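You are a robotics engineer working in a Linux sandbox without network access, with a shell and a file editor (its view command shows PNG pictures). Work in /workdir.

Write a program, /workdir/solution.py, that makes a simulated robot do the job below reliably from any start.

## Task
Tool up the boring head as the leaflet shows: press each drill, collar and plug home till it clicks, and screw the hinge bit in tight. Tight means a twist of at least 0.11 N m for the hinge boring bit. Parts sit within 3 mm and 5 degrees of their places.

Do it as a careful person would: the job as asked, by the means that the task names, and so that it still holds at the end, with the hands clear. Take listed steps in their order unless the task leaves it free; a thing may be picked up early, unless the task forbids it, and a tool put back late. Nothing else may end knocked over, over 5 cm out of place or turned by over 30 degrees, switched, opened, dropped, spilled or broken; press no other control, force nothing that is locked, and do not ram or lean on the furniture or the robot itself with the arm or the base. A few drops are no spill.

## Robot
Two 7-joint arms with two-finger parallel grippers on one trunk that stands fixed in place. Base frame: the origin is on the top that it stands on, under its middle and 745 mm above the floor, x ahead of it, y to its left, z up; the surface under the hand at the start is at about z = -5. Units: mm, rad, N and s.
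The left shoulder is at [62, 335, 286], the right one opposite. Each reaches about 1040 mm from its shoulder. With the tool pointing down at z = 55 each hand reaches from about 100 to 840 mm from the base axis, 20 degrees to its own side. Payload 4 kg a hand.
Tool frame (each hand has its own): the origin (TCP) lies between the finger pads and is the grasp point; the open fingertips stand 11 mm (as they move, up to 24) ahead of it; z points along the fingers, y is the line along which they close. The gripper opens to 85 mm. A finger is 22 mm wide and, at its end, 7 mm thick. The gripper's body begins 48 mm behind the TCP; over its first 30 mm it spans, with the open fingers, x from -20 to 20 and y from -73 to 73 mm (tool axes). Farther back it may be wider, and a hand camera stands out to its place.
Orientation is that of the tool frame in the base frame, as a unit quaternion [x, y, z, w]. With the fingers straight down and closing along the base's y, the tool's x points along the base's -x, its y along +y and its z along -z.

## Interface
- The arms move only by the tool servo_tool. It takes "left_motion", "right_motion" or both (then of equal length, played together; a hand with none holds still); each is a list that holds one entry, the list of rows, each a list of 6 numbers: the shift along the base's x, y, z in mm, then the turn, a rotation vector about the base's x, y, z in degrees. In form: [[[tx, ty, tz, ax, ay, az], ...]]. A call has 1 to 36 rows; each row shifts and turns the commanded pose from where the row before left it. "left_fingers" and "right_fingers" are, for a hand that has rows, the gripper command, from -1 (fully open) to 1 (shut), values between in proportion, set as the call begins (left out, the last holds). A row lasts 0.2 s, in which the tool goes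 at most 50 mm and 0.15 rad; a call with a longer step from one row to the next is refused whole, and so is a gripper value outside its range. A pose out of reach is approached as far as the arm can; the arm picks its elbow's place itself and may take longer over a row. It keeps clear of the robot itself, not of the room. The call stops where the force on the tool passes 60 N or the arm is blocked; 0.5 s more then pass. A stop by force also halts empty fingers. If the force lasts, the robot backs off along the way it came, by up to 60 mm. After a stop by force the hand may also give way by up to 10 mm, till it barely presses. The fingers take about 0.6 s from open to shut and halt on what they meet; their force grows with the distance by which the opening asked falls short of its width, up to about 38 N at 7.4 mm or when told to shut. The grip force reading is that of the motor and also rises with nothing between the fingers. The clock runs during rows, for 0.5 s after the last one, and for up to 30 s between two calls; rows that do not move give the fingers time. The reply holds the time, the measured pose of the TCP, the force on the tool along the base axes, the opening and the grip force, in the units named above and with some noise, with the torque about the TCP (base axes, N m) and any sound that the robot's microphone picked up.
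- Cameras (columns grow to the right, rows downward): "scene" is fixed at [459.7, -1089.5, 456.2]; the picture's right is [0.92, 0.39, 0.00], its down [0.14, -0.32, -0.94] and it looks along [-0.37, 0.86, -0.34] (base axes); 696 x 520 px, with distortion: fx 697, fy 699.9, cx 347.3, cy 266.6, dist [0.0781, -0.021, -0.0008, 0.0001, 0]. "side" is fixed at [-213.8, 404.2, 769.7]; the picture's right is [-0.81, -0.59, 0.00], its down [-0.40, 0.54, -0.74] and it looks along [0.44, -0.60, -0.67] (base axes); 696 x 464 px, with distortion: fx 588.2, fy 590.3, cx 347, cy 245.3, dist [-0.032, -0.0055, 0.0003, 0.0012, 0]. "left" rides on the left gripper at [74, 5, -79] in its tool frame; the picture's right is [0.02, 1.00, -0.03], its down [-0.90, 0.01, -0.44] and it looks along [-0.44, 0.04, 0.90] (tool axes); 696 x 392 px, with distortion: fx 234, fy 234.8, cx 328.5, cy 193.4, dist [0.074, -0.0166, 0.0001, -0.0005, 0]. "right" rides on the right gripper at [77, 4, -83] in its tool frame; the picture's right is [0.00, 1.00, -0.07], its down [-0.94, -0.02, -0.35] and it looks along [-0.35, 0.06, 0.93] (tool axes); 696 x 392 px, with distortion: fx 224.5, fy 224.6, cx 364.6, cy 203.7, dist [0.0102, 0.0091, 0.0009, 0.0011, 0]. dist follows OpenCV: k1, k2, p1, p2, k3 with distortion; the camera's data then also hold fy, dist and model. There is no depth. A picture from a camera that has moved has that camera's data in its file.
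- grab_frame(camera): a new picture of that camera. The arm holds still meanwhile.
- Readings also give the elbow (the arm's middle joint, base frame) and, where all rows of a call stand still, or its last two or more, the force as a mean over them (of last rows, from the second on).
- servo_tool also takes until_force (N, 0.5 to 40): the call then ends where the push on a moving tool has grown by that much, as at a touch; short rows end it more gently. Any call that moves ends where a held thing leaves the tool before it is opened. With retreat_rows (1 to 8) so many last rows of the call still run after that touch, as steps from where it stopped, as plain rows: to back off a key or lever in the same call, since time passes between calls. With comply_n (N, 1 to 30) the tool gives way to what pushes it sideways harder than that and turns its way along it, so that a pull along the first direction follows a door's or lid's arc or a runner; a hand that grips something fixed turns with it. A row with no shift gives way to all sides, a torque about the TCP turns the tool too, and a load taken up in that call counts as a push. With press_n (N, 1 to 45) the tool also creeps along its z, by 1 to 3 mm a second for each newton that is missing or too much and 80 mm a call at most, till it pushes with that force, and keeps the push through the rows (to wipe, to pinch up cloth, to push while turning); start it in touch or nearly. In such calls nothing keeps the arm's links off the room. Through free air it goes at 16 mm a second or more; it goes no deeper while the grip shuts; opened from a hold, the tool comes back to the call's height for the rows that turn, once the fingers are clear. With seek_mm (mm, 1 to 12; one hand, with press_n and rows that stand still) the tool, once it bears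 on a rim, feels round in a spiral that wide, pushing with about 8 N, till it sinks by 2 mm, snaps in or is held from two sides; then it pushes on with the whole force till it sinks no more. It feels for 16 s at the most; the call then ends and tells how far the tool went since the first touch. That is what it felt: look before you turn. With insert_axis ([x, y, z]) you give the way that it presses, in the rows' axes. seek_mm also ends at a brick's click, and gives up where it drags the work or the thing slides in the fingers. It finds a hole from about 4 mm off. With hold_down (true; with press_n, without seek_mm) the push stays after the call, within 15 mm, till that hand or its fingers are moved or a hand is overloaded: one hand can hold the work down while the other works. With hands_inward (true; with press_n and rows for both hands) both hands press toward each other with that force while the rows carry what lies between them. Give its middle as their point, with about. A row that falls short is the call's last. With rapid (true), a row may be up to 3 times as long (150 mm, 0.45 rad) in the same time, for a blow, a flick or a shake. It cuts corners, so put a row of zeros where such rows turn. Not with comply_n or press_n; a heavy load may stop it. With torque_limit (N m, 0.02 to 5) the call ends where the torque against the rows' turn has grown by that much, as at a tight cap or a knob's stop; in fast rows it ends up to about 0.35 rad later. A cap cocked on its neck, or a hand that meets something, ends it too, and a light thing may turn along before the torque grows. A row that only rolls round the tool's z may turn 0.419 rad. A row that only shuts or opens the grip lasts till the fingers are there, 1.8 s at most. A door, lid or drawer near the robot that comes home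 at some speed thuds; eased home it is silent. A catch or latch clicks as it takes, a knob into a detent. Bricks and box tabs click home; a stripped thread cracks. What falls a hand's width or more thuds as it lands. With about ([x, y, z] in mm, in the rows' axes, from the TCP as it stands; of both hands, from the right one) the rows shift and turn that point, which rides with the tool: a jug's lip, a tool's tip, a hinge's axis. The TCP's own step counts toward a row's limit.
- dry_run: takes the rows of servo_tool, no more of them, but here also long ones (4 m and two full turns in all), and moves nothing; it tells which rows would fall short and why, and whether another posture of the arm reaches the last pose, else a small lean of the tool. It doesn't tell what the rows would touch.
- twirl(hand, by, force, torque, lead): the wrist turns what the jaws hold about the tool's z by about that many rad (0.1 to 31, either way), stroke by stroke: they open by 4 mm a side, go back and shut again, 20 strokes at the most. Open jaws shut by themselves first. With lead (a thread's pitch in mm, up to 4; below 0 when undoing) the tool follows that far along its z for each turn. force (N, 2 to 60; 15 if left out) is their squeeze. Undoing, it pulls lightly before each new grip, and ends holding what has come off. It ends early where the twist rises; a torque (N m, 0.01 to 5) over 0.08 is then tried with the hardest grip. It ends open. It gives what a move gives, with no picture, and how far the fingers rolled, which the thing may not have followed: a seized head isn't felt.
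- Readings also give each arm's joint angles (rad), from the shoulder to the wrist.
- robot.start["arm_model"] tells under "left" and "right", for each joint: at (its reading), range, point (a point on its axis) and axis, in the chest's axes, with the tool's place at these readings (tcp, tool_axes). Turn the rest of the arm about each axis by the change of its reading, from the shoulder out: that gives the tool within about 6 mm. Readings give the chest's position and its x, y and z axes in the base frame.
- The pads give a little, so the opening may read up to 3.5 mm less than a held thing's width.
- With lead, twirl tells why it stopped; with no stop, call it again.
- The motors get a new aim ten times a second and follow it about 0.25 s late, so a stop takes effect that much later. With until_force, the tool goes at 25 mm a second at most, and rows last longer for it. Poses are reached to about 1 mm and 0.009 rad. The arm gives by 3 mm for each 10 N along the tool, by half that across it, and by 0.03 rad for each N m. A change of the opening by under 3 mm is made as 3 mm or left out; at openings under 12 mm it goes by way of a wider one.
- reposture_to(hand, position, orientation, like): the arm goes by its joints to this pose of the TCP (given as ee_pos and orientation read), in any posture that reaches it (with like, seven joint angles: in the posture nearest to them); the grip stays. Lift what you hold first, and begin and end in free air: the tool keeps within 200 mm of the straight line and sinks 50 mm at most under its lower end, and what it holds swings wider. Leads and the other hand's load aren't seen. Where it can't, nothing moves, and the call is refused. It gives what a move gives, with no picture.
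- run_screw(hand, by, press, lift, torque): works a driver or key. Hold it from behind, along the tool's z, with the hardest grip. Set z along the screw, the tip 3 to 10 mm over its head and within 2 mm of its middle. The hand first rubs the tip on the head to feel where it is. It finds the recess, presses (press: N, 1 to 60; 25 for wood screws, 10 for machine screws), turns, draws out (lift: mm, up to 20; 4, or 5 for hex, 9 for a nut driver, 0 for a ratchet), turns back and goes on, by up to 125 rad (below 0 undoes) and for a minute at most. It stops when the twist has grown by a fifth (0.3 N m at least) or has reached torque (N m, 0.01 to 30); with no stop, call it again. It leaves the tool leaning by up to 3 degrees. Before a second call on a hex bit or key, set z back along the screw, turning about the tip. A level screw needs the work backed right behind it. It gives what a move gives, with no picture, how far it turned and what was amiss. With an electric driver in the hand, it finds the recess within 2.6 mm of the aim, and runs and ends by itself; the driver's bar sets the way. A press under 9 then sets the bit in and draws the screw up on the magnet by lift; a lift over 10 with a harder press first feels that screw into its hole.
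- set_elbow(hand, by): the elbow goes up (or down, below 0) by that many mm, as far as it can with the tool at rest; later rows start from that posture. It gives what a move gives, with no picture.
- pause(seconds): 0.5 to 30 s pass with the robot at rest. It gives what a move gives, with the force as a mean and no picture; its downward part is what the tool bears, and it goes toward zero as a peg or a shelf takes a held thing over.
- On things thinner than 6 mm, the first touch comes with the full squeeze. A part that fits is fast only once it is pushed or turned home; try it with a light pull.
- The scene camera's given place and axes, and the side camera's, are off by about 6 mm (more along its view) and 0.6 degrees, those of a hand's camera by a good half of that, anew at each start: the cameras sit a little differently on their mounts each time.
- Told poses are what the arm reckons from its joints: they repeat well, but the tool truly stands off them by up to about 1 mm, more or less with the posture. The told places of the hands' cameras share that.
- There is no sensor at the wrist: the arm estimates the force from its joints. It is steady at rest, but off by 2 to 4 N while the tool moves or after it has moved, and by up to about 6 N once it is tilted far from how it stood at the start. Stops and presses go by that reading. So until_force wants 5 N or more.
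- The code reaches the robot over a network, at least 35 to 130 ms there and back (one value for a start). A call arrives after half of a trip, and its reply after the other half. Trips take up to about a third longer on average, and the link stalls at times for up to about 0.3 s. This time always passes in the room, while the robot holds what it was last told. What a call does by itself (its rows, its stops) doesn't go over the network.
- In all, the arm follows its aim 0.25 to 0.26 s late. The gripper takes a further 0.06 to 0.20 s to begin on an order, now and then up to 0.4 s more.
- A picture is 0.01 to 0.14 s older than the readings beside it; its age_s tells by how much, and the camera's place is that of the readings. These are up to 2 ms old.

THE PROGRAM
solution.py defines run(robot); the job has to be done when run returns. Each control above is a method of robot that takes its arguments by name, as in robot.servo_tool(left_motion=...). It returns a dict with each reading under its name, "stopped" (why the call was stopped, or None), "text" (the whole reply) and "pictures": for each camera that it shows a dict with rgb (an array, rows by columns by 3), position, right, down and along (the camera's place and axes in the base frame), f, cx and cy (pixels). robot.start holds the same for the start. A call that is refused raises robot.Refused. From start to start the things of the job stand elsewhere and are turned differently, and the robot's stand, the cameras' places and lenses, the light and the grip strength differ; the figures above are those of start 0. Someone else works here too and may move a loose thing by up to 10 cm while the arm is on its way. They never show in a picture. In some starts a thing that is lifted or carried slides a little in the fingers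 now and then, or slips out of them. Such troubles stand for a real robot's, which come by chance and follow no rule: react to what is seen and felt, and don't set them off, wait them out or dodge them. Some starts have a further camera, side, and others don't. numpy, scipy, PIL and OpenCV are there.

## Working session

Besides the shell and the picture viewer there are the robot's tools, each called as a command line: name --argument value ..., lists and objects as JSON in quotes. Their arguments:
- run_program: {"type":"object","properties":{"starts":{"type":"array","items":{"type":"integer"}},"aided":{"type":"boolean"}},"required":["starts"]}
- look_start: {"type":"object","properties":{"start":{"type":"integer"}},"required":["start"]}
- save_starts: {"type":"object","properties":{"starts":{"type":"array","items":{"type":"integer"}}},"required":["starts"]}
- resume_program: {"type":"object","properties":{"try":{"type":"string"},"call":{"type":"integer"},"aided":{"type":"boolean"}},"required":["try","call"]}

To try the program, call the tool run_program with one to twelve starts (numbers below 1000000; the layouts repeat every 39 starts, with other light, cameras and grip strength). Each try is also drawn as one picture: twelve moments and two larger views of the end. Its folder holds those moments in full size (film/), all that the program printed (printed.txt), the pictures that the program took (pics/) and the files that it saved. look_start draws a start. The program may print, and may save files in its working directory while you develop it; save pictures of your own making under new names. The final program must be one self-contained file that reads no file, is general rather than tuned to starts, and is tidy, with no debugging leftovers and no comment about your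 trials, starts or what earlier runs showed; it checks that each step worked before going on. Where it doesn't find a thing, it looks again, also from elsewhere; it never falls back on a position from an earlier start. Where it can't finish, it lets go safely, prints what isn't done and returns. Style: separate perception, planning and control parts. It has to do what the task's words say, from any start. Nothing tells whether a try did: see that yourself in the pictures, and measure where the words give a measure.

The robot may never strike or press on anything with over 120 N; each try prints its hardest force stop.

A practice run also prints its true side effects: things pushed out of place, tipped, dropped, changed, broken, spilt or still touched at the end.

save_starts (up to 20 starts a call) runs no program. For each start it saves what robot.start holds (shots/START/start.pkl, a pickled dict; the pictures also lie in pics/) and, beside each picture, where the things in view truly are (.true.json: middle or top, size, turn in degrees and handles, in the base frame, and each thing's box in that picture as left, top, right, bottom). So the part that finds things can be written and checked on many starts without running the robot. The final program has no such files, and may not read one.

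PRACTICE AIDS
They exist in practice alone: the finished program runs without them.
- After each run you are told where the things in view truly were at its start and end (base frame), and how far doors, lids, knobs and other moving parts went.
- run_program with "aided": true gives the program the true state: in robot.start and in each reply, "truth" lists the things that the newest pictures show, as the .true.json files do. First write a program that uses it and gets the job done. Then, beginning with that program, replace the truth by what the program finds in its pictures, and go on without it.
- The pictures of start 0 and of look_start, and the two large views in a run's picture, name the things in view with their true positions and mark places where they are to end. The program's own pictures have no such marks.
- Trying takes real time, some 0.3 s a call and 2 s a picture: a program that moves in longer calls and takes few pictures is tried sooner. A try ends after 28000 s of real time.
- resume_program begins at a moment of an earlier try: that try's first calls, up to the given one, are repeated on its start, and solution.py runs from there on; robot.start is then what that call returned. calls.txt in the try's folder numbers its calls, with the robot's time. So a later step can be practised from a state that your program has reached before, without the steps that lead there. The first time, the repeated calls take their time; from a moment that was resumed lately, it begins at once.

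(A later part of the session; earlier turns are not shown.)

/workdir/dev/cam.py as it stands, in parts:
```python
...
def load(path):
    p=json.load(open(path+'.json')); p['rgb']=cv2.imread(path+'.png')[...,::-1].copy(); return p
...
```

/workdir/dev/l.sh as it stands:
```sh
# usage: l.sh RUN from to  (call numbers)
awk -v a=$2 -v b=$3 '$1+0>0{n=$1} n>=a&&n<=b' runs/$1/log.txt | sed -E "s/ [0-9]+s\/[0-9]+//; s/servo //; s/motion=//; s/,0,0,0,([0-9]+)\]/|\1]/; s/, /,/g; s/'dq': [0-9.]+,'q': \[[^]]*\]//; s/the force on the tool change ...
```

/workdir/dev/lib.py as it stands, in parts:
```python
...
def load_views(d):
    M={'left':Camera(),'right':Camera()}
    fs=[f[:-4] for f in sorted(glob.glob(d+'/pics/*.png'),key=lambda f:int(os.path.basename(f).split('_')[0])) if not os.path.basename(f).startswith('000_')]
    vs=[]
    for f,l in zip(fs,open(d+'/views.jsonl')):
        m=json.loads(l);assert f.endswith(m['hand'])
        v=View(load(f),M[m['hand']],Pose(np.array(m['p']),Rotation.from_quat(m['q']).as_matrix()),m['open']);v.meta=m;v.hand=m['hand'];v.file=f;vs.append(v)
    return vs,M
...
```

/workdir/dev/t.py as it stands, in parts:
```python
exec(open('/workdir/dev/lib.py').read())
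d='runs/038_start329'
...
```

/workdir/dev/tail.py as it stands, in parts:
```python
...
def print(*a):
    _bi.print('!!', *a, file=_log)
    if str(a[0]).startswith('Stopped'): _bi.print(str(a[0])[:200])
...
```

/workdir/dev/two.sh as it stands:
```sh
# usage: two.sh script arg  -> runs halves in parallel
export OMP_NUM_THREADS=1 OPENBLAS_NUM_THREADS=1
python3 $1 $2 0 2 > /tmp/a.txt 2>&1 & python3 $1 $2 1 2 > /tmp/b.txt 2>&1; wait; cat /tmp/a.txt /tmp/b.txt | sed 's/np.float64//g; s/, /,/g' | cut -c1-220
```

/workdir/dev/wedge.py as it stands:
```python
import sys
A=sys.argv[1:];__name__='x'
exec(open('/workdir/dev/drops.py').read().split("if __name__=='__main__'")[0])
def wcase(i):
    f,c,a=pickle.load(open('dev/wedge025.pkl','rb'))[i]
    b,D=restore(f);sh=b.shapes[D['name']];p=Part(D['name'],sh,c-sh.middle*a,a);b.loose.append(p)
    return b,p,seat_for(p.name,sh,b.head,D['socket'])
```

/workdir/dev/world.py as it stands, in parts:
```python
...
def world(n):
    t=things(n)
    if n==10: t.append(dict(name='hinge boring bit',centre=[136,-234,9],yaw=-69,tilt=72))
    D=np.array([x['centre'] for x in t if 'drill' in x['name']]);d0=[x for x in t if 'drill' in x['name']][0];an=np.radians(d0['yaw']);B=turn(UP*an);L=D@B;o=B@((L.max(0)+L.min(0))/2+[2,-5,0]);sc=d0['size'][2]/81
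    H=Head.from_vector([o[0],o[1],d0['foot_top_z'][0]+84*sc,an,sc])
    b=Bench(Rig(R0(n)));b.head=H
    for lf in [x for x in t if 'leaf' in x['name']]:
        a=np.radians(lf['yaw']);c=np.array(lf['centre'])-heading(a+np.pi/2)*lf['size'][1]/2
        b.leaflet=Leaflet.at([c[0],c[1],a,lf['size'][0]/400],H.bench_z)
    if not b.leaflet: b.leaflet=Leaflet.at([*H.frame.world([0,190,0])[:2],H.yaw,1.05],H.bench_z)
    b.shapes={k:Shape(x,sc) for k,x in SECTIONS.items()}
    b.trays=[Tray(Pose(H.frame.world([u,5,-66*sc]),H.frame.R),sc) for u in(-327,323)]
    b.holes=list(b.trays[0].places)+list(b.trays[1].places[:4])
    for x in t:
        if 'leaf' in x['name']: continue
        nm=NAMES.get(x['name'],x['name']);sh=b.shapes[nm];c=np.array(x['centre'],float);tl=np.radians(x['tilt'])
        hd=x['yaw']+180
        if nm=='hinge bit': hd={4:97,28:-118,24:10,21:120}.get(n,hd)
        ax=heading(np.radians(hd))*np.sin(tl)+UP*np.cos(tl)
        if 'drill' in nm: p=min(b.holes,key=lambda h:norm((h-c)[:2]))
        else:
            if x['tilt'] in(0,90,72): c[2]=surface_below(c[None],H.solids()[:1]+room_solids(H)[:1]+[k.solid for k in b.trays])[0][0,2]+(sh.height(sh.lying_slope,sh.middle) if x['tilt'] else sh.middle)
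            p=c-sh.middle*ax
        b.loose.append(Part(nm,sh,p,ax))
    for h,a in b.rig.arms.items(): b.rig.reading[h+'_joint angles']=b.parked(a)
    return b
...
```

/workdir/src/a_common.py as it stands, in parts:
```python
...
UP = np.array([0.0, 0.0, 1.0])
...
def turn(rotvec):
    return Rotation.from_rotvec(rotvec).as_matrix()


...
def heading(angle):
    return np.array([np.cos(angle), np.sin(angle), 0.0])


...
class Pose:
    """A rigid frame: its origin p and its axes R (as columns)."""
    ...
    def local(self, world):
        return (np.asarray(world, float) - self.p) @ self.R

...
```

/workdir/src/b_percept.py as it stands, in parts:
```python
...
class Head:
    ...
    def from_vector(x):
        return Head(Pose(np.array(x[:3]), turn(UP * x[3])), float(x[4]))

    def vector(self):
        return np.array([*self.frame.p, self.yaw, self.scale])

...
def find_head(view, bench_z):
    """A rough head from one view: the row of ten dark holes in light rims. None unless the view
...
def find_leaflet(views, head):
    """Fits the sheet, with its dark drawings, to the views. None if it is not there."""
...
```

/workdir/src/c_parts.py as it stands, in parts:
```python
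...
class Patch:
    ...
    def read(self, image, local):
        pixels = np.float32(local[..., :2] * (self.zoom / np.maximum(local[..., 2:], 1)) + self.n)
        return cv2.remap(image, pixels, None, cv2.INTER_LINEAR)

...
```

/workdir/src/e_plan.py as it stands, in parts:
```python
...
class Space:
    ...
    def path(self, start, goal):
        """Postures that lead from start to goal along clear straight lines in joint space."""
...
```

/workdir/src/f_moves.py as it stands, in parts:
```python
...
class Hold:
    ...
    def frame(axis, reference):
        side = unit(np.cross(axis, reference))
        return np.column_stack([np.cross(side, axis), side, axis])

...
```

```bash
cd /workdir && cat > dev/leaf1.py <<'E'
import sys;A=sys.argv[1:]
exec(open('/workdir/dev/lib.py').read())
import lib_short
ds=[d for d in sorted(glob.glob('runs/0[23]*')) if d[5:8] in A[0].split(',') and os.path.exists(d+'/views.jsonl')]
for d in ds[int(A[1])::2]:
    try:
        vs,H=lib_short.session25(d,globals())
    except Exception as e: print(d,repr(e)[:50]);continue
    ts=[t for v in vs for t in v.meta['truth'] or [] if 'leaf' in t['name']]
    if not ts: continue
    t=ts[0];k=next(i for i,v in enumerate(vs) if find_head(v,-5.))
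    L=find_leaflet(vs[k:k+3],H)
    if not L: print(d,'none');continue
    a=np.radians(t['yaw']);F=Pose(np.array(t['centre'])-heading(a+np.pi/2)*t['size'][1]/2,turn(a*UP))
    e=F.local(L.frame.p);ya=np.degrees(np.arctan2(L.frame.R[1,0],L.frame.R[0,0]))
    pickle.dump((k,[*L.frame.p[:2],np.radians(ya),L.scale],t),open(d+'/leaf.pkl','wb'))
    print(d[5:],'err',e[:2].round(1),'yaw %.1f'%(ya-t['yaw']),'w %.0f'%(400*L.scale-t['size'][0]),t['size'],'foot %.1f'%(t['foot_top_z'][0]-H.bench_z),flush=True)
E
cat > dev/lib_short.py <<'E'
import glob,os,json,pickle,numpy as np
from cam import load
def session25(d,G,n=25):
    M={'left':G['Camera'](),'right':G['Camera']()}
    fs=[f[:-4] for f in sorted(glob.glob(d+'/pics/*.png'),key=lambda f:int(os.path.basename(f).split('_')[0])) if not os.path.basename(f).startswith('000_')]
    vs=[]
    for f,l in zip(fs[:n],open(d+'/views.jsonl')):
        m=json.loads(l)
        v=G['View'](load(f),M[m['hand']],G['Pose'](np.array(m['p']),G['Rotation'].from_quat(m['q']).as_matrix()),m['open']);v.meta=m;v.hand=m['hand'];vs.append(v)
    f=d+'/cal.pkl'
    if not os.path.exists(f):
        H=next(h for h in (G['find_head'](v,-5.) for v in vs) if h)
        H,e=G['calibrate'](vs[:25],H); pickle.dump((H.vector(),{h:M[h].mount for h in M}),open(f,'wb'))
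    x,m=pickle.load(open(f,'rb'))
    for h in M: M[h].mount=m[h]
    H=G['Head'].from_vector(x);G['balance_colours'](vs[:25],H)
    return vs,H
E
time timeout 560 sh dev/two.sh dev/leaf1.py 021,022,023,038
```

```text
021_start14 err [1.8 0.9] yaw -0.2 w -2 [423.0,194.0,267.0] foot 0.7
021_start16 err [0.5 0.5] yaw -0.1 w -0 [453.0,208.0,286.0] foot -0.1
021_start18 err [0.3 0.9] yaw -0.3 w 0 [427.0,196.0,270.0] foot 0.1
021_start20 err [1.9 1.1] yaw 0.4 w 0 [405.0,186.0,256.0] foot 0.3
021_start22 err [0.2 1.8] yaw 0.4 w 1 [449.0,206.0,284.0] foot 1.3
runs/021_start25 StopIteration()
022_start0 err [-0.2  0.4] yaw -0.3 w -0 [435.0,200.0,275.0] foot 0.9
022_start26 err [ 1.7 -0.1] yaw 0.6 w -0 [401.0,184.0,253.0] foot 1.2
022_start28 err [ 1.6 -0.5] yaw 0.5 w 0 [412.0,189.0,260.0] foot 0.9
022_start30 err [-0.4  0.3] yaw -0.4 w 1 [454.0,208.0,287.0] foot 0.4
023_start1 err [0.3 0.1] yaw -0.0 w -1 [406.0,186.0,256.0] foot -0.2
023_start31 err [0.8 0.8] yaw 0.6 w 0 [432.0,198.0,273.0] foot 2.3
023_start33 err [ 1.2 -1.5] yaw 0.6 w 0 [416.0,191.0,263.0] foot 0.7
038_start152844 err [0.5 1.8] yaw 0.2 w 2 [440.0,202.0,278.0] foot 1.0
038_start300 err [-0.4  0.5] yaw -0.3 w 0 [403.0,185.0,255.0] foot 0.3
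038_start313 err [ 2.2 -0.4] yaw 0.2 w -2 [406.0,186.0,256.0] foot 0.2
021_start15 err [0.5 1.5] yaw -0.2 w -2 [399.0,183.0,252.0] foot -0.6
021_start17 err [ 0.6 -0.4] yaw -0.3 w -0 [398.0,183.0,251.0] foot 0.2
021_start19 err [1.  0.6] yaw -0.1 w 0 [431.0,198.0,272.0] foot 0.2
021_start21 err [2.5 1.6] yaw -0.1 w -2 [441.0,202.0,279.0] foot 0.2
021_start24 err [ 1.3 -1. ] yaw 0.3 w -3 [441.0,202.0,279.0] foot 0.1
021_start6 err [0.9 2.4] yaw 0.4 w 2 [450.0,207.0,285.0] foot 0.0
022_start23 err [1.6 2. ] yaw -0.1 w 1 [449.0,206.0,283.0] foot -0.3
022_start27 err [-0.2  0.5] yaw -0.3 w -0 [403.0,185.0,255.0] foot 0.4
022_start29 err [ 1.6 -0.9] yaw 0.2 w -0 [439.0,201.0,277.0] foot 2.0
022_start4 err [0.3 1.8] yaw -0.2 w -1 [405.0,186.0,256.0] foot 1.1
023_start10 err [0.4 0.6] yaw -0.3 w -1 [438.0,201.0,277.0] foot 0.8
023_start32 err [ 0.4 -1. ] yaw 0.1 w 1 [414.0,190.0,262.0] foot 0.6
023_start34 err [-0.4  0.6] yaw -0.3 w -1 [436.0,200.0,275.0] foot 0.6
038_start270019 err [0.9 0.4] yaw 0.4 w 3 [449.0,206.0,284.0] foot 1.1
038_start307 err [0.4 1.9] yaw 0.0 w 0 [436.0,200.0,275.0] foot 0.3
038_start329 err [-0.1 -0.3] yaw -0.5 w -1 [398.0,183.0,251.0] foot 0.5
real	1m5.791s
user	1m56.211s
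sys	0m8.290s
```

```bash
cd /workdir && cat > dev/t.py <<'E'
import json,glob,os
for d in sorted(glob.glob('runs/0[23]*')):
    if not os.path.exists(d+'/views.jsonl'): continue
    last=None;out=[]
    for l in open(d+'/views.jsonl'):
        try: m=json.loads(l)
        except: break
        for t in m['truth'] or []:
            if 'leaf' in t['name']:
                c=(t['centre'][:2],t['yaw'])
                if last and c!=last[1]: out.append((last[0],m['n'],last[1],c))
                last=(m['n'],c)
    if out: print(d,out[:3])
E
python3 dev/t.py; sh dev/l.sh 038_start329 178 192 230
```

```text
runs/022_start23 [(258, 299, ([552.0, -260.0], -82.0), ([553.0, -260.0], -82.0))]
runs/022_start30 [(1081, 1092, ([461.0, -94.0], -83.0), ([461.0, -94.0], -84.0))]
runs/022_start4 [(687, 698, ([380.0, 122.0], -52.0), ([381.0, 122.0], -52.0))]
runs/025_start4 [(1574, 1585, ([380.0, 122.0], -52.0), ([382.0, 123.0], -52.0))]
runs/032_start21 [(109, 120, ([457.0, -61.0], -64.0), ([458.0, -61.0], -64.0))]
runs/032_start3 [(508, 519, ([502.0, 59.0], -47.0), ([501.0, 57.0], -46.0))]
runs/038_start300 [(546, 555, ([504.0, 2.0], -47.0), ([504.0, 3.0], -47.0))]
runs/038_start329 [(172, 181, ([536.0, -48.0], -35.0), ([539.0, -45.0], -36.0))]
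178 repos r  -> [326.6,-158.0,176.2] F [0.6,-0.7,0.8] o 0.0 {stopped: the held thing left the tool; the commanded pose is now the measured o,slid: ([61,-49,66],0),}
!! the right arm stopped on its way: stopped (right hand): the held thing left the tool; the commanded pose is now the measured one
179 repos r  -> [353.8,-182.3,169.9] F [-0.4,1.3,1.1] o 0.0 
180 r [0,0,0|1] -> [353.7,-182.2,169.9] F [-0.3,1.4,1.0] o 0.0 
181 LOOK right view 36
182 repos r  -> [330.8,-173.3,172.3] F [0.8,-0.7,-0.7] o 0.0 
183 r [0,0,0|1] -> [330.9,-173.3,172.3] F [0.8,-0.5,-0.8] o 0.0 
184 LOOK right view 37
185 repos r  -> [339.4,-175.0,237.7] F [0.6,-0.4,-0.3] o 0.0 
186 r [0,0,0|1] -> [339.2,-175.3,237.4] F [0.5,-0.4,-0.2] o 0.0 
187 LOOK right view 38
# candidate thin black drill 0.36 [ 424.24 -270.01   29.74] [-0.03  0.39  0.92]
# candidate thin black drill 0.25 [ 400.2  -239.38    8.57] [ 0.37 -0.93  0.  ]
# candidate thin black drill 0.21 [ 264.75 -114.04   96.3 ] [0. 0. 1.]
# candidate thin black drill 0.18 [255.06 -39.02  11.6 ] [-0.64  0.73  0.25]
188 repos r  -> [414.7,-299.6,112.4] F [-0.8,2.2,1.1] o 0.0 
189 r [0,0,0|1] -> [414.6,-299.4,112.7] F [-0.9,2.2,0.9] o 0.0 
190 LOOK right view 39
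191 repos r  -> [409.7,-253.0,199.7] F [0.1,0.9,-1.4] o 0.0 
192 repos r  -> [409.8,-253.2,115.1] F [0.1,-0.2,0.5] o 0.0 
```

```bash
cd /workdir && for s in 152844 270019 300 307 313; do echo "== $s"; awk '$1+0>0{n=$1} /MOVE plug/{p=1} /MOVE collar/{p=0} p&&(/^(#|!!)/||/thud|seek_mm=/){print n, $0}' runs/038_start$s/log.txt | grep -v -E 'in place|missing' | sed -E 's/ +/ /g; s/\[ /[/g; s/ \]/]/g; s/ plug//; s/# //; s/^[0-9]+ ([0-9]+) .*(thud|seek_mm).*/\1 \2/; s/(again [0-9.]+) .*/\1/' | cut -c1-62 | tr '\n' ';'; echo; done
```

```text
== 152844
283 MOVE right flat skew [-0. -1. 0.] 7.3;289 again 0.51;291 again 0.5;299 PUT False [0.23 -0.23 0.22];302 MOVE left hole square [-0.71 0. -0.71] 8.3;313 again 0.6;315 again 0.6;327 PUT False [-0.89 -0.44 -0.35];330 MOVE left seat firm [0. 0. -1.] 3.1;334 again 0.39;335 !! the is not where it was;344 candidate 0.57 [171.64 51.74 32.26] [0.96 0.27 0.];353 candidate 0.55 [171.33 51.66 32.38] [0.96 0.27 -0.07];353 found 0.55 [171.33 51.66 32.38] [0.96 0.27 -0.07];353 MOVE left hole square [-0.8 0. -0.6] 7.9;357 again 0.49;359 again 0.5;370 PUT False [-0.42 -0.04 -0.21];373 MOVE left seat firm [0. 0. -1.] 3.1;378 again 0.75;380 again 0.73;391 seek_mm;396 PUT True [-1.21 1.08 0.47];400 MOVE right hole square [-0.62 0. -0.79] 6.7;410 again 0.51;411 !! the is not where it was;411 MOVE right hole square [0.71 0. -0.71] 6.4;416 again 0.66;418 again 0.66;429 seek_mm;430 PUT False [1.13 2.63 0.35];433 MOVE right seat firm [0. 0. -1.] 3.2;437 again 0.68;439 again 0.67;452 PUT True [0.08 -0.4 0.67];
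== 270019
251 MOVE left flat square [0.71 0. 0.71] 7.0;261 again 0.59;263 again 0.55;275 PUT False [0.17 -0.07 0.51];278 MOVE left hole square [-0.8 0. -0.6] 8.3;286 again 0.56;288 again 0.54;299 PUT False [-0.15 -0.53 -0.28];302 MOVE left seat firm [0. 0. -1.] 3.0;306 again 0.1;307 !! the is not where it was;316 candidate 0.65 [136.01 60.15 9.54] [0. 0. -1.];325 candidate 0.65 [136.5 59.72 9.54] [0. 0. -1.];325 found 0.65 [136.5 59.72 9.54] [0. 0. -1.];325 MOVE right flat square [0.71 0. 0.71] 7.9;335 again 0.64;337 again 0.59;348 PUT False [0.05 -0.03 0.21];351 MOVE left hole square [0.8 0. -0.6] 8.9;361 again 0.6;363 again 0.65;374 PUT False [-0.73 -0.02 -0.18];377 MOVE left seat firm [0. 0. -1.] 3.1;381 again 0.23;382 !! the is not where it was;391 candidate 0.5 [313.43 40.39 34.14] [-0.23 0.97 0.13];400 candidate 0.52 [313.33 40.43 32.23] [-0.24 0.96 0.12];400 found 0.52 [313.33 40.43 32.23] [-0.24 0.96 0.12];400 MOVE right hole square [0.8 0. -0.6] 8.3;408 again 0.67;410 again 0.66;420 PUT False [-0.55 -0.23 -0.28];423 MOVE right seat firm [0. 0. -1.] 3.1;428 again 0.38;430 again 0.35;450 PUT False [0.33 -1.21 -2.99];453 FINISH;466 MOVE right hole square [-0.62 0. -0.79] 7.6;472 again 0.61;474 again 0.59;485 PUT False [-0.37 -0.37 0.34];488 MOVE right seat firm [0. 0. -1.] 3.2;492 again 0.06;493 !! the is not where it was;511 candidate 0.57 [61.31 -746.48 7.8] [-0.7 0.71 -0.07];520 candidate 0.58 [60.87 -746.59 6.62] [-0.65 0.76 0.];520 found 0.58 [60.87 -746.59 6.62] [-0.65 0.76 0.];520 MOVE right hole square [-0.62 0. -0.79] 7.3;525 again 0.6;527 again 0.59;537 PUT False [0.24 0.04 0.54];540 MOVE right seat firm [0. 0. -1.] 3.6;543 again 0.3;545 again 0.29;549 !! the could not be gripped;558 candidate 0.55 [258.58 -620.39 32.38] [-0.72 -0.69 0.];568 candidate 0.58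 [258.96 -620.05 32.4] [-0.71 -0.7 -0.08];568 found 0.58 [258.96 -620.05 32.4] [-0.71 -0.7 -0.08];568 MOVE right hole square [0.71 0. -0.71] 6.8;572 again 0.67;574 again 0.63;584 PUT False [-0.46 -0.04 0.69];587 MOVE right seat firm [0. 0. -1.] 3.3;591 again 0.76;593 again 0.74;606 PUT True [-0.08 -0.2 0.51];
== 300
270 MOVE right hole square [0.71 0. -0.71] 8.1;276 again 0.7;278 again 0.65;289 seek_mm;290 PUT False [-1.32 0.92 0.34];293 MOVE right seat firm [0. 0. -1.] 2.7;297 again 0.53;298 !! the is not where it was;298 MOVE right seat firm [0. 0. -1.] 2.3;301 again 0.33;302 !! the is not where it was;313 candidate 0.47 [112.02 135.7 28.7] [1. -0.04 0.];322 candidate 0.57 [112.46 135.5 29.53] [1. -0.02 -0.09];322 found 0.57 [112.46 135.5 29.53] [1. -0.02 -0.09];322 MOVE right hole square [0.8 0. -0.6] 8.2;326 again 0.58;328 again 0.6;337 PUT False [0.02 -0.24 -0.21];340 MOVE right seat firm [0. 0. -1.] 3.1;345 again 0.73;347 again 0.7;358 seek_mm;363 PUT True [0.62 -0.21 -0.04];367 MOVE left flat square [-1. 0. -0.] 6.1;378 again 0.56;380 again 0.55;388 PUT False [-0.05 -0.21 -0.19];391 MOVE right hole square [-0.62 0. -0.79] 7.2;401 again 0.56;403 again 0.54;412 PUT False [-0.85 0.37 0.49];415 MOVE right seat firm [0. 0. -1.] 3.3;418 again 0.09;419 !! the is not where it was;428 candidate 0.65 [386.11 -470.62 10.54] [0. -0.4 -0.91];438 candidate 0.54 [384.35 -477.77 4.03] [0.45 0.89 0.];438 found 0.54 [384.35 -477.77 4.03] [0.45 0.89 0.];438 MOVE right hole square [-0.71 0. -0.71] 6.9;441 again 0.59;443 again 0.58;453 PUT False [0.13 0.43 -0.16];454 thud;456 MOVE right seat firm [0. 0. -1.] 3.5;459 again 0.08;460 !! the is not where it was;478 candidate 0.26 [482.1 -111.84 4.03] [0.14 -0.99 0.];489 candidate 0.5 [481.35 -122.21 4.03] [0.6 -0.8 0.];489 found 0.5 [481.35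 -122.21 4.03] [0.6 -0.8 0.];489 !! no way was found to bring the to its seat;489 SHOVE left [-60.62 35. 0.] [0.55 0.15 -0.82];512 candidate 0.5 [462.67 -106.15 4.03] [0.31 -0.95 0.];523 candidate 0.52 [462.69 -106.47 4.03] [0.28 -0.96 0.];523 found 0.52 [462.69 -106.47 4.03] [0.28 -0.96 0.];523 !! no way was found to bring the to its seat;523 SHOVE left [-60.62 35. 0.] [0.32 0.09 -0.94];536 candidate 0.51 [458.45 -97.08 4.03] [0.23 -0.97 0.];546 candidate 0.53 [458.7 -96.94 4.03] [0.27 -0.96 0.];546 found 0.53 [458.7 -96.94 4.03] [0.27 -0.96 0.];546 !! no way was found to bring the to its seat;546 SHOVE left [-60.62 35. 0.] [0.55 0.15 -0.82];561 candidate 0.53 [439.87 -83.53 4.03] [-0.63 -0.78 0.];570 candidate 0.57 [440.04 -83.67 4.24] [-0.63 -0.77 -0.07];570 found 0.57 [440.04 -83.67 4.24] [-0.63 -0.77 -0.07];570 MOVE left hole square [-0.8 0. -0.6] 7.7;574 again 0.52;576 again 0.51;588 PUT False [0. -0.21 -0.11];591 MOVE right seat firm [0. 0. -1.] 4.1;602 again 0.71;604 again 0.68;616 PUT True [0.03 -0.11 0.16];
== 307
375 MOVE right flat square [-0.94 0. 0.34] 4.6;380 again 0.63;382 again 0.6;390 PUT False [0.3 -0.31 1.72];393 MOVE right hole square [-0.62 0. -0.79] 6.2;399 again 0.54;401 again 0.54;413 PUT False [0.08 -0.35 0.23];416 MOVE right seat firm [0. 0. -1.] 2.7;419 again 0.74;421 again 0.72;434 PUT True [-0.57 0.16 0.89];438 MOVE right flat square [0.94 0. -0.34] 4.1;442 again 0.62;444 again 0.62;452 PUT False [0.3 -0.07 0.22];455 MOVE right hole square [-0.62 0. -0.79] 6.8;458 again 0.55;460 again 0.55;469 PUT False [-0.29 -0.29 0.13];472 MOVE right seat firm [0. 0. -1.] 3.2;476 again 0.41;477 !! the is not where it was;486 candidate 0.3 [427.06 -371.31 18.17] [0. 0. 1.];486 found 0.3 [427.06 -371.31 18.17] [0. 0. 1.];486 MOVE right seat firm [0. 0. -1.]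 2.6;489 again 0.34;491 again 0.33;497 !! the could not be gripped;506 candidate 0.8 [424.73 -371.45 18.17] [0. 0. 1.];506 found 0.8 [424.73 -371.45 18.17] [0. 0. 1.];506 MOVE right seat firm [0. 0. -1.] 2.7;509 again 0.76;511 again 0.74;520 seek_mm;522 PUT True [-0.26 -0.06 0.29];
== 313
332 MOVE left flat skew [0.1 0.94 0.32] 14.2;340 again 0.44;342 again 0.4;343 !! the is not where it was;343 MOVE right flat skew [0.16 -0.87 0.46] 15.0;353 again 0.39;355 again 0.37;362 thud;362 !! the right arm stopped on its way: stopped (right hand):;409 candidate 0.59 [229.75 -211.07 5.06] [0.44 -0.9 0.];409 candidate 0.58 [229.71 -210.96 5.06] [0.44 -0.9 0.];427 candidate 0.63 [246.98 -195.94 6.1] [-0.51 0.84 0.18];439 candidate 0.52 [247.04 -195.89 5.06] [-0.54 0.84 0.];439 found 0.52 [247.04 -195.89 5.06] [-0.54 0.84 0.];439 MOVE right flat skew [0.62 -0.71 0.34] 9.9;443 again 0.55;444 !! the is not where it was;444 MOVE right flat skew [0. -1. 0.] 10.0;448 again 0.49;450 again 0.46;458 PUT False [-0.28 -0.27 -0.3];461 MOVE left flat square [-1. 0. -0.] 6.5;470 again 0.62;472 again 0.62;482 PUT False [-0.06 0.04 -0.41];485 MOVE left hole square [-0.62 0. -0.79] 6.6;495 again 0.58;497 again 0.57;512 seek_mm;513 PUT False [0.55 0.19 0.69];516 MOVE left seat firm [0. 0. -1.] 2.9;520 again 0.73;522 again 0.73;536 PUT True [0.37 0.53 0.37];540 MOVE right hole square [0.71 0. -0.71] 7.1;547 again 0.77;549 again 0.76;562 PUT False [0.08 0.73 -0.06];565 MOVE right seat firm [-0.47 0. -0.88] 8.7;568 again 0.66;570 again 0.63;581 PUT True [0.73 0.2 0.41];
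```

```bash
cd /workdir && cp dev/keep/src_035/*.py src/ && cat dev/inh.py dev/x_drop.py && grep -h 'in hand plug\|in hand collar' runs/*/log.txt | cut -c1-80 | head -30; grep -n -B12 -A3 'PUT False' runs/036_start152844/log.txt | sed -E "s/ [0-9]+s\/[0-9]+//; s/servo //; s/motion=//; s/'dq.*//" | cut -c1-150 | tail -36
```

```text
exec(open('/workdir/dev/lib.py').read())
rng=np.random.default_rng(0);R={}
for d in sys.argv[1:]:
    vs,H=session('runs/'+d)
    for blk in open(f'runs/{d}/log.txt').read().split('# MOVE ')[1:]:
        h=blk.split('\n')[0];m=re.search(r'view (\d+)\n# in hand',blk)
        if not m or 'firm' not in h: continue
        nm=re.match(r'[a-z ]+',h)[0].strip();ax=np.array(h[h.index('[')+1:h.index(']')].split(),float)
        if 'drill' in nm and rng.random()<.55: continue
        hold=min(holds_for(Part(nm,Shape(SECTIONS[nm],H.scale),np.zeros(3),UP)),key=lambda x:norm(x.part.axis-ax));v=vs[int(m[1])]
        for sl,ro in((0,0),(4,0),(9,0),(2,12)):
            T=turn([0,np.radians(ro),0]);pads=18*UP;pr=replace(hold.part,p=pads+T@(hold.part.p-pads)-sl*UP,axis=T@hold.part.axis)
            f=find_in_hand(v,pr);k=(nm.split()[-1],sl,ro)
            R.setdefault(k,[]).append('=' if f is pr else '?' if f is None else '%.0f,%.0f'%tuple((f.at(f.shape.foot)-hold.part.at(f.shape.foot))[[0,2]]))
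for k in sorted(R): print(*k,' '.join(R[k]))

# ---- practice: let parts fall on purpose, to exercise the recovery ----
import copy as _copy
_put, _fit = Fitter.bring, Fitter.fit
_drop = {'todo': False, 'k': 0, 'rng': None}
def _snap(bench, tag, **more):
    b = _copy.copy(bench); b.views = []; b.rig = None
    rd = {k: v for k, v in bench.rig.reading.items() if k != 'pictures'}; rd['arm_model'] = bench.rig.robot.start['arm_model']
    d = dict(head=b.head.vector(), leaf=(b.leaflet.frame.p, b.leaflet.frame.R, b.leaflet.scale), trays=[(t.frame.p, t.frame.R) for t in b.trays], holes=b.holes,
             loose=[(p.name, p.p, p.axis) for p in b.loose], fitted=[(p.name, p.p, p.axis) for p in b.fitted], reading=rd, n=_state['n'], **more)
    _pickle.dump(d, open(f'{tag}_{_state["n"]:04d}.pkl', 'wb'))
def _put2(self, arm, station, reach):
    if _drop['todo']:
        _drop['todo'] = False
        rng = _drop['rng']
        q1 = self.bench.space(arm).path(arm.joints, reach.posture) if self.bench.park(self.rig.other(arm)) is None else None
        qs = np.vstack([np.linspace(a, b, 30) for a, b in zip([arm.joints] + q1, q1)])
        ps = arm.model.chain(qs)[0]; s = np.append(0, np.cumsum(norm(np.diff(ps, axis=0))))
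        i = min(int(np.searchsorted(s, rng.uniform(0, min(0.7 * s[-1], 200)))), len(s) - 1); j = min(int(np.searchsorted(s, s[i] + 35)), len(s) - 1)
        arm.travel(q1[:i // 30] + [qs[i]])
        arm.glide(arm.model.pose(qs[j]), 100, **{arm.hand + '_fingers': float(1 - (arm.opening + 12) / 42.5)})
        arm.set_opening(0)
        dbg('DROP', arm.hold.part.name, arm.pose.p)
        _snap(self.bench, 'drop', name=arm.hold.part.name, at=arm.pose.p)
        raise Setback('dropped on purpose')
    return _put(self, arm, station, reach)
def _fit2(self):
    name = self.name; socket = int(norm((self.bench.head.sockets - self.seat.part.p)[:, :2]).argmin())
    if _drop['rng'] is None: _drop['rng'] = np.random.default_rng(int(abs(self.bench.head.frame.p[0]) * 1000) + SEED)
    if name == 'collar' and not any(norm(p.p - self.bench.head.sockets[socket]) < 1 for p in self.bench.fitted): return
    _drop['todo'] = True
    try:
        _fit(self); dbg('STEP OK', name, socket)
    except Setback as e:
        print('STEP FAILED', name, socket, e)
        _snap(self.bench, 'fail', name=name, socket=socket)
        stuck = [p for p in self.bench.loose if p.name == name and p not in _drop['orig']]
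        for p in stuck: self.bench.loose.remove(p); self.bench.fitted.append(p)
        if not stuck: self.bench.fitted.append(Part(name, self.bench.shapes[name], np.array([0, 0, -500.]), UP))
        for arm in self.rig.arms.values():
            if arm.hold: raise
_survey = Bench.survey
def _survey2(self):
    _survey(self); _drop['orig'] = list(self.loose)
Fitter.bring, Fitter.fit, Bench.survey = _put2, _fit2, _survey2
SEED = 1
# in hand plug 0.56 [-0.47  3.4  -0.1   1.94]
# in hand plug 0.65 [ 0.08 -0.16 -0.37  0.5 ]
# in hand plug 0.45 [-0.16  3.92 -0.64 -0.77]
# in hand collar 0.46 [-0.   -3.1  -0.14 -0.89]
# in hand plug 0.61 [-0.12  6.6  -0.05  1.16]
# in hand plug 0.47 [ 0.49  0.02 -1.62 -0.58]
# in hand plug 0.61 [0.15 0.02 0.01 0.65]
# in hand plug 0.49 [ 0.9   5.22 -0.22 -0.97]
# in hand collar 0.47 [ 0.24 -0.11 -0.04  0.04]
# in hand plug 0.43 [-0.75 -0.08 -0.21  0.06]
# in hand plug 0.64 [ 0.07  1.59  0.03 -0.01]
# in hand plug 0.52 [0.47 3.61 0.46 1.63]
# in hand plug 0.58 [-0.16  0.03  0.26  0.26]
# in hand plug 0.43 [ 0.12  4.3   0.24 -1.49]
# in hand plug 0.52 [-0.34  0.    0.2   0.04]
# in hand plug 0.47 [-0.69  5.44  0.1  -1.7 ]
# in hand collar 0.56 [-0.63 -2.14 -0.02 -1.07]
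# in hand collar 0.51 [-0.86  0.02  0.14 -1.13]
# in hand plug 0.44 [-0.88  5.24  0.75  2.01]
# in hand plug 0.51 [-0.19 -0.03  0.19  1.1 ]
# in hand plug 0.64 [-0.34  0.04  0.2   0.29]
# in hand plug 0.43 [ 0.61  0.82  0.47 -3.  ]
# in hand plug 0.61 [-0.16  4.06 -0.11 -1.49]
# in hand plug 0.6 [-0.13  0.34  0.64 -0.1 ]
# in hand plug 0.38 [ 0.39  4.4   0.1  -2.41]
# in hand plug 0.48 [-1.14  1.08  0.24  0.02]
# in hand plug 0.35 [ 1.57  2.99  0.58 -2.69]
# in hand plug 0.54 [ 0.07  0.   -0.02  0.25]
# in hand plug 0.35 [ 1.15  2.59 -0.16 -2.99]
# in hand collar 0.46 [-0.6   0.07  0.09 -0.35]
452-373 r [0,0,0,0,0,0,1] fingers=0.17 -> [201.9, 55.2, 56.7] F [-0.2, 0.0, -2.6] T 0.17 o 35.6 {'slid': ([2, 0, -1], 0)}
453-374 r [0,0,48,0,0,0,3] -> [201.8, 55.2, 104.6] F [-1.2, -1.9, -1.7] T -0.17 o 35.6 
--
546-# again hinge bit 0.43 [-0.48 -1.82  0.  ] 0.2
547-451 r [0,0,-23,0,0,0,2] -> [204.5, 243.3, 53.2] F [-1.8, 2.3, 0.2] T -0.02 o 49.5 
548-452 LOOK right view 65
549-# again hinge bit 0.42 [-1.01 -1.62  0.  ] 0.1
550-453 r [-1,-1.6,-3,-0,0,-0.1,2] -> [203.4, 241.3, 50.3] F [-1.3, 2.2, -0.3] T 0.01 o 49.5 
551-454 r [0,0,-22,0,0,0,6] until_f=8 -> [203.3, 241.3, 28.0] F [-1.7, 1.0, 1.4] T 0.14 o 49.5 
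552-455 r [0,0,0,0,0,0,1] fingers=1.0 -> [203.3, 241.4, 28.3] F [-1.8, 0.8, 2.1] T 0.12 o 33.7 
553-456 r [0,0,22,0,0,0,6] until_f=40 -> [203.3, 241.4, 50.0] F [-0.4, 1.7, -2.8] T -0.19 o 33.7 {'slid': ([0, 0, 0], 0)}
554-457 r [1,1.6,26,0,-0,0.1,3] -> [204.1, 243.8, 76.0] F [1.3, 1.4, -1.1] T -0.08 o 33.7 {'slid': ([1, 0, 0], 0)}
555-458 repos r  -> [207.3, 248.8, 76.1] F [-1.8, 2.7, -1.5] T -0.06 o 33.7 {'slid': ([1, 0, 0], 0), 
556-459 r [0,0,-40,0,0,0,10] until_f=8 -> [207.1, 247.7, 36.6] F [-1.5, 0.6, -1.0] T 0.12 o 33.7 {'slid': ([1, 0, -1], 0)}
557-460 r [0,0,-16,0,0,0,15] until_f=5 -> [207.5, 249.1, 28.4] F [0.5, 1.3, 1.0] T 0.12 o 33.7 {'stopped': 'the force on the tool changed by as much a
558:# PUT False [0.33 0.57 0.1 ]
559-461 r [0,0,0,0,0,0,1] fingers=0.09 -> [207.4, 248.3, 28.2] F [0.4, 0.8, 0.3] T 0.14 o 39.2 {'slid': ([0, -3, 0], 0)}
560-462 r [0,0,0,0,0,0,1] fingers=-0.16 -> [207.4, 248.3, 28.2] F [0.5, 1.1, 0.3] T 0.12 o 49.9 {'slid': ([1, 5, 0], 0)}
561-463 r [0,0,48,0,0,0,4] -> [207.1, 248.8, 76.3] F [0.8, 1.8, -0.5] T 0.07 o 49.9 
--
571-470 r [0,0,-22,0,0,0,6] until_f=8 -> [207.7, 243.7, 27.9] F [-1.0, 2.0, 0.4] T 0.29 o 49.9 
572-471 r [0,0,0,0,0,0,1] fingers=1.0 -> [207.7, 243.8, 28.1] F [-0.9, 1.8, 0.6] T 0.28 o 33.2 
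573-472 r [0,0,22,0,0,0,6] until_f=40 -> [207.1, 243.9, 49.9] F [-1.3, 1.1, -0.4] T -0.04 o 33.2 {'slid': ([1, 0, 1], 0)}
574-473 r [1.6,1.3,26,-0.2,0.4,1.5,3] -> [209.2, 244.5, 75.5] F [-0.5, 1.9, -0.7] T 0.04 o 33.2 {'slid': ([1, 1, 0], 0)}
575-474 repos r  -> [208.1, 100.8, 119.5] F [-0.5, 1.6, -0.4] T -0.05 o 33.2 {'slid': ([1, 0, 0], 0), 
576-475 repos r  -> [-21.3, 171.7, 158.3] F [0.3, 0.9, -0.4] T -0.09 o 33.2 {'slid': ([1, 0, 1], 0), 
577-476 repos r  -> [-218.2, 128.6, 254.3] F [0.3, 0.5, -4.4] T -0.03 o 33.2 {'slid': ([1, 0, 0], 0), 
578-477 repos r  -> [-32.2, 155.1, 130.7] F [-1.5, 1.3, -1.1] T -0.01 o 33.2 {'slid': ([0, 0, 1], 0), 
579-478 repos r  -> [147.4, 171.2, 110.0] F [-1.8, 0.8, 1.5] T -0.02 o 33.2 {'slid': ([1, 0, 0], 0), 
580-479 r [0,0,-31.3,0,0,0,8] until_f=8 -> [147.5, 170.7, 78.3] F [-0.9, -0.4, 1.0] T 0.13 o 33.2 {'slid': ([1, 0, 0], 0)}
581-480 r [0,0,-16,0,0,0,10] until_f=6 -> [147.3, 170.9, 62.7] F [-3.5, 1.5, 4.1] T -0.01 o 33.2 {'slid': ([0, 0, 0], 0)}
582-481 r [0,0,-0.2,0,0,0,2] until_f=6 -> [147.3, 170.8, 62.7] F [-3.3, 1.6, 4.5] T 0.0 o 33.2 {'slid': ([0, 0, 0], 0)}
583:# PUT False [-0.18 -0.06  0.78]
584-482 r [0,0,0,0,0,0,1] fingers=0.1 -> [147.3, 170.9, 61.7] F [-2.6, 1.3, 3.4] T -0.06 o 38.7 {'slid': ([0, 0, -1], 0)}
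585-483 r [0,0,0,0,0,0,1] fingers=-0.16 -> [147.3, 170.9, 61.7] F [-2.6, 1.3, 3.4] T -0.09 o 49.5 {'slid': ([0, 0, -1], 0)}
586-484 r [0,0,48,0,0,0,4] -> [147.4, 171.2, 110.5] F [-3.1, 0.4, 3.1] T -0.19 o 49.5 
```

```bash
cd /workdir && cat dev/wedge2.py dev/cases.py dev/plancases.py
```

```text
exec(open('/workdir/dev/wedge.py').read())
import signal
class TO(Exception): pass
def hh(*a): raise TO()
signal.signal(signal.SIGALRM,hh)
def scase(i):
    rng=np.random.default_rng(i);n=int(rng.integers(39));n=n if n!=26 else 3;b=world(n)
    k=[7,9,11,3,8,10][i//2%6];p,seat=upto(b,k);sh=p.shape;H=b.head
    O=Obstacles([s for s in b.furniture()+b.part_solids(p) if s.pose.p[2]+s.half[2]>H.bench_z+1])
    what=rng.choice(['mast','mast','colR','colR','colL','any'])
    for _ in range(1000):
        c={'mast':[0,0],'colR':[60,-330],'colL':[60,330],'any':H.frame.world([rng.uniform(-400,400),rng.uniform(-50,250),0])[:2]}[what]
        d=heading(rng.uniform(0,6.3));ax=np.cos(sh.lying_slope)*heading(rng.uniform(0,6.3))+np.sin(sh.lying_slope)*UP
        if what!='any' and d@unit(H.frame.world([H.frame.local([*c,0])[0],0,0])-[*c,0])<-0.2: continue
        if 'drill' in p.name and what!='any': ax=unit(np.cross(d,UP)*rng.choice([-1,1])+0.3*ax)
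        p.axis=ax;p.p=np.array([*c,H.bench_z+sh.height(sh.lying_slope,sh.middle)])+d*100-sh.middle*ax
        if O.distances(p.edge_points()).min()<1: continue
        for _ in range(100):
            if O.distances(p.edge_points()).min()<-0.5: return b,p,seat,f'{i} L{n} {what} {p.name[-6:]} {p.centre[:2].round()}'
            p.p=p.p-d
if A and A[0]!='x':
  lo,hi=map(int,A[0].split('-'))
  for i in range(lo+int(A[1]),hi,2):
    b,p,seat,tag=scase(i);out=[];t=time.time();sv=[];signal.alarm(70)
    try:
      for k in range(6):
        try: b.route(p,seat);out.append('ok');break
        except Setback: pass
        try: h,r,s=b.planner(p,sv).shove(p)
        except Setback: out.append('NONE');break
        out.append(f'{h[0]}{norm(s):.0f}');p.p=p.p+s-3*unit(s);sv.append(r.pose)
    except TO: out.append('TIMEOUT')
    signal.alarm(0)
    print(tag if out[-1]!='ok' else '',*out,f'{time.time()-t:.0f}s',end=';\n' if out[-1]!='ok' or i%16>13 else ';',flush=True)
  print()
exec(open('/workdir/dev/drops.py').read().split("if __name__=='__main__':\n    for e")[0])
def cases(run):
    out=[]
    for d in sorted(glob.glob(f'runs/{run}_start*')):
        ms=[json.loads(l) for l in open(d+'/views.jsonl')];fs=sorted(glob.glob(d+'/drop_*.pkl'))
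        if not fs: continue
        ns=[int(f[-8:-4]) for f in fs];H=Head.from_vector(pickle.load(open(fs[0],'rb'))['head'])
        L=open(d+'/log.txt').read().split('\n');sv=set()
        for i,l in enumerate(L):
            if ' LOOK ' in l and ' repos ' in L[i-2] and 'motion=[0,0,0,0,0,0,1]' in L[i-1]: sv.add(int(l.split()[-1]))
        first=[t for m in ms if m['n']<ns[0] for t in m['truth']];C=[]
        for i,m in enumerate(ms):
            if m['n']<ns[0] or i not in sv: continue
            R=Rotation.from_quat(m['q']).as_matrix();cam=m['p']+R@CAMERA;s=R@SIGHT;tg=cam+s*(H.bench_z-cam[2])/s[2]
            for t in m['truth']:
                c=np.array(t.get('centre',[0,0,-999]));l=H.frame.local(c)
                if 'leaf' in t['name'] or c[2]<-50 or any(norm(c-u['centre'])<6 for u in first) or (abs(l[1])<3 and l[2]>-3 and t['tilt']<3) or norm((tg-c)[:2])>200: continue
                k=next((k for k in C if k['t']['name']==t['name'] and norm(c-k['t']['centre'])<5),None)
                if not k: k=dict(d=d,t=t,idx=[],tg=tg,H=H,name=NAMES.get(t['name'],t['name']),f=fs[max(j for j,n in enumerate(ns) if n<m['n'])]);C.append(k)
                k['idx'].append(i)
        out+=[k for k in C if len(k['idx'])>=2]
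    for k in out:
        t,H=k['t'],k['H'];k['tag']=f"{k['d'][5:].replace('_start',':')}:{k['idx'][0]} {k['name']} {(H.frame.local(t['centre'])+[0,0,92*H.scale]).astype(int).tolist()} t{t['tilt']} y{(t['yaw']-np.degrees(H.yaw)+180)%360-180:.0f}".replace(', ',',')
    return out
_ses={}
def setup(k):
    if k['d'] not in _ses: _ses.clear();_ses[k['d']]=session(k['d'])[0]
    vs=_ses[k['d']];b,D=restore(k['f']);V=[vs[i] for i in k['idx']];V=[v for v in V if v.sees(np.array([k['t']['centre']],float),[],25)[0]] or V
    T=[t for v in V[:2] for t in v.meta['truth']];c=np.array(k['t']['centre'])
    b.loose=[p for p in b.loose+b.fitted if any(norm(p.centre-t['centre'])<6 for t in T) and norm(p.centre-c)>6];b.fitted=[]
    b.missing=lambda: [] if len(b.loose)>b.n0 else [k['name']]
    b.n0=len(b.loose);k['others']=[np.array(t['centre']) for t in T if NAMES.get(t['name'],t['name'])==k['name']]
    return b,V,c
if __name__=='__main__':
    K=sum([cases(r) for r in sys.argv[1].split(',')],[]);part,parts=int(sys.argv[2]),int(sys.argv[3]);K=K[part*len(K)//parts:(part+1)*len(K)//parts];ok={};fal={}
    for k in K:
        b,V,c=setup(k);b.missing=lambda: [k['name']];kind=k['name'].split(' ',1)[-1]
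        for n in(2,4):
            u,v,_=b.head.frame.local(k['tg']);sp=odd_spots(V[:n],b.head.frame.world(grid(np.arange(u-230,u+230,2.5),np.arange(v-230,v+230,2.5))),b.furniture(),b.part_solids())[:14]
            ds=norm((sp-c)[:,:2]);new=[b.part_at(V[:n],s,find_resting) for i,s in enumerate(sp) if ds[i]<40 or i<6 and n==2];new=[p for p in new if p]
            good=[p for p in new if norm(p.centre-c)<5 and abs(np.degrees(angle_between(p.axis,UP))-k['t']['tilt'])<12];bad=[p for p in new if all(norm(p.centre-o)>5 for o in k['others'])]
            fal.setdefault(kind,[]).extend(p.score for p in bad)
            if good: ok.setdefault(kind,[]).append(max(p.score for p in good));break
        else: print('MISS',k['tag'],len(V),'spot',[(int(i),int(ds[i])) for i in np.flatnonzero(ds<40)[:2]],[(round(p.score,2),round(norm(p.centre-c))) for p in new if norm(p.centre-c)<40],flush=True)
    for kind in ok: print(kind,len(ok[kind]),np.sort(ok[kind])[:8],np.median(ok[kind]).round(2),'false',len(fal[kind]),np.sort(fal[kind])[::-1][:8])
exec(open('/workdir/dev/drops.py').read().split("if __name__=='__main__':\n    for e")[0])
import signal
def hh(*a): raise Setback('timeout')
signal.signal(signal.SIGALRM,hh)
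def case(k):
    tag,f,name,p,ax=k;b,D=restore(f);H=b.head
    b.fitted=[q for q in b.fitted if abs(H.frame.local(q.p)[1])<1 and H.frame.local(q.p)[2]>-1]
    b.loose=[q for q in b.loose if q.upright or 'drill' not in q.name]
    part=Part(name,b.shapes[name],p,ax);b.loose=[q for q in b.loose if norm(q.centre-part.centre)>10]+[part]
    seats=[seat_for(name,b.shapes[name],H,s) for n,s in STEPS if n==name]
    seat=next((s for s in seats if all(norm(s.part.p-q.p)>1 for q in b.fitted)),None)
    return b,part,seat
if __name__=='__main__':
    K=sum([pickle.load(open(f'dev/poses{r}.pkl','rb')) for r in sys.argv[1].split(',')],[]);out=[]
    for k in K[int(sys.argv[2])::int(sys.argv[3])]:
        b,part,seat=case(k);t=time.time()
        if not seat: continue
        signal.alarm(60)
        try: out.append(show(b,b.route(part,seat)))
        except Setback as e: print(k[0],'FAIL',str(e)[:7],round(time.time()-t),flush=True)
        signal.alarm(0)
    print(len(out),' '.join(out))
```

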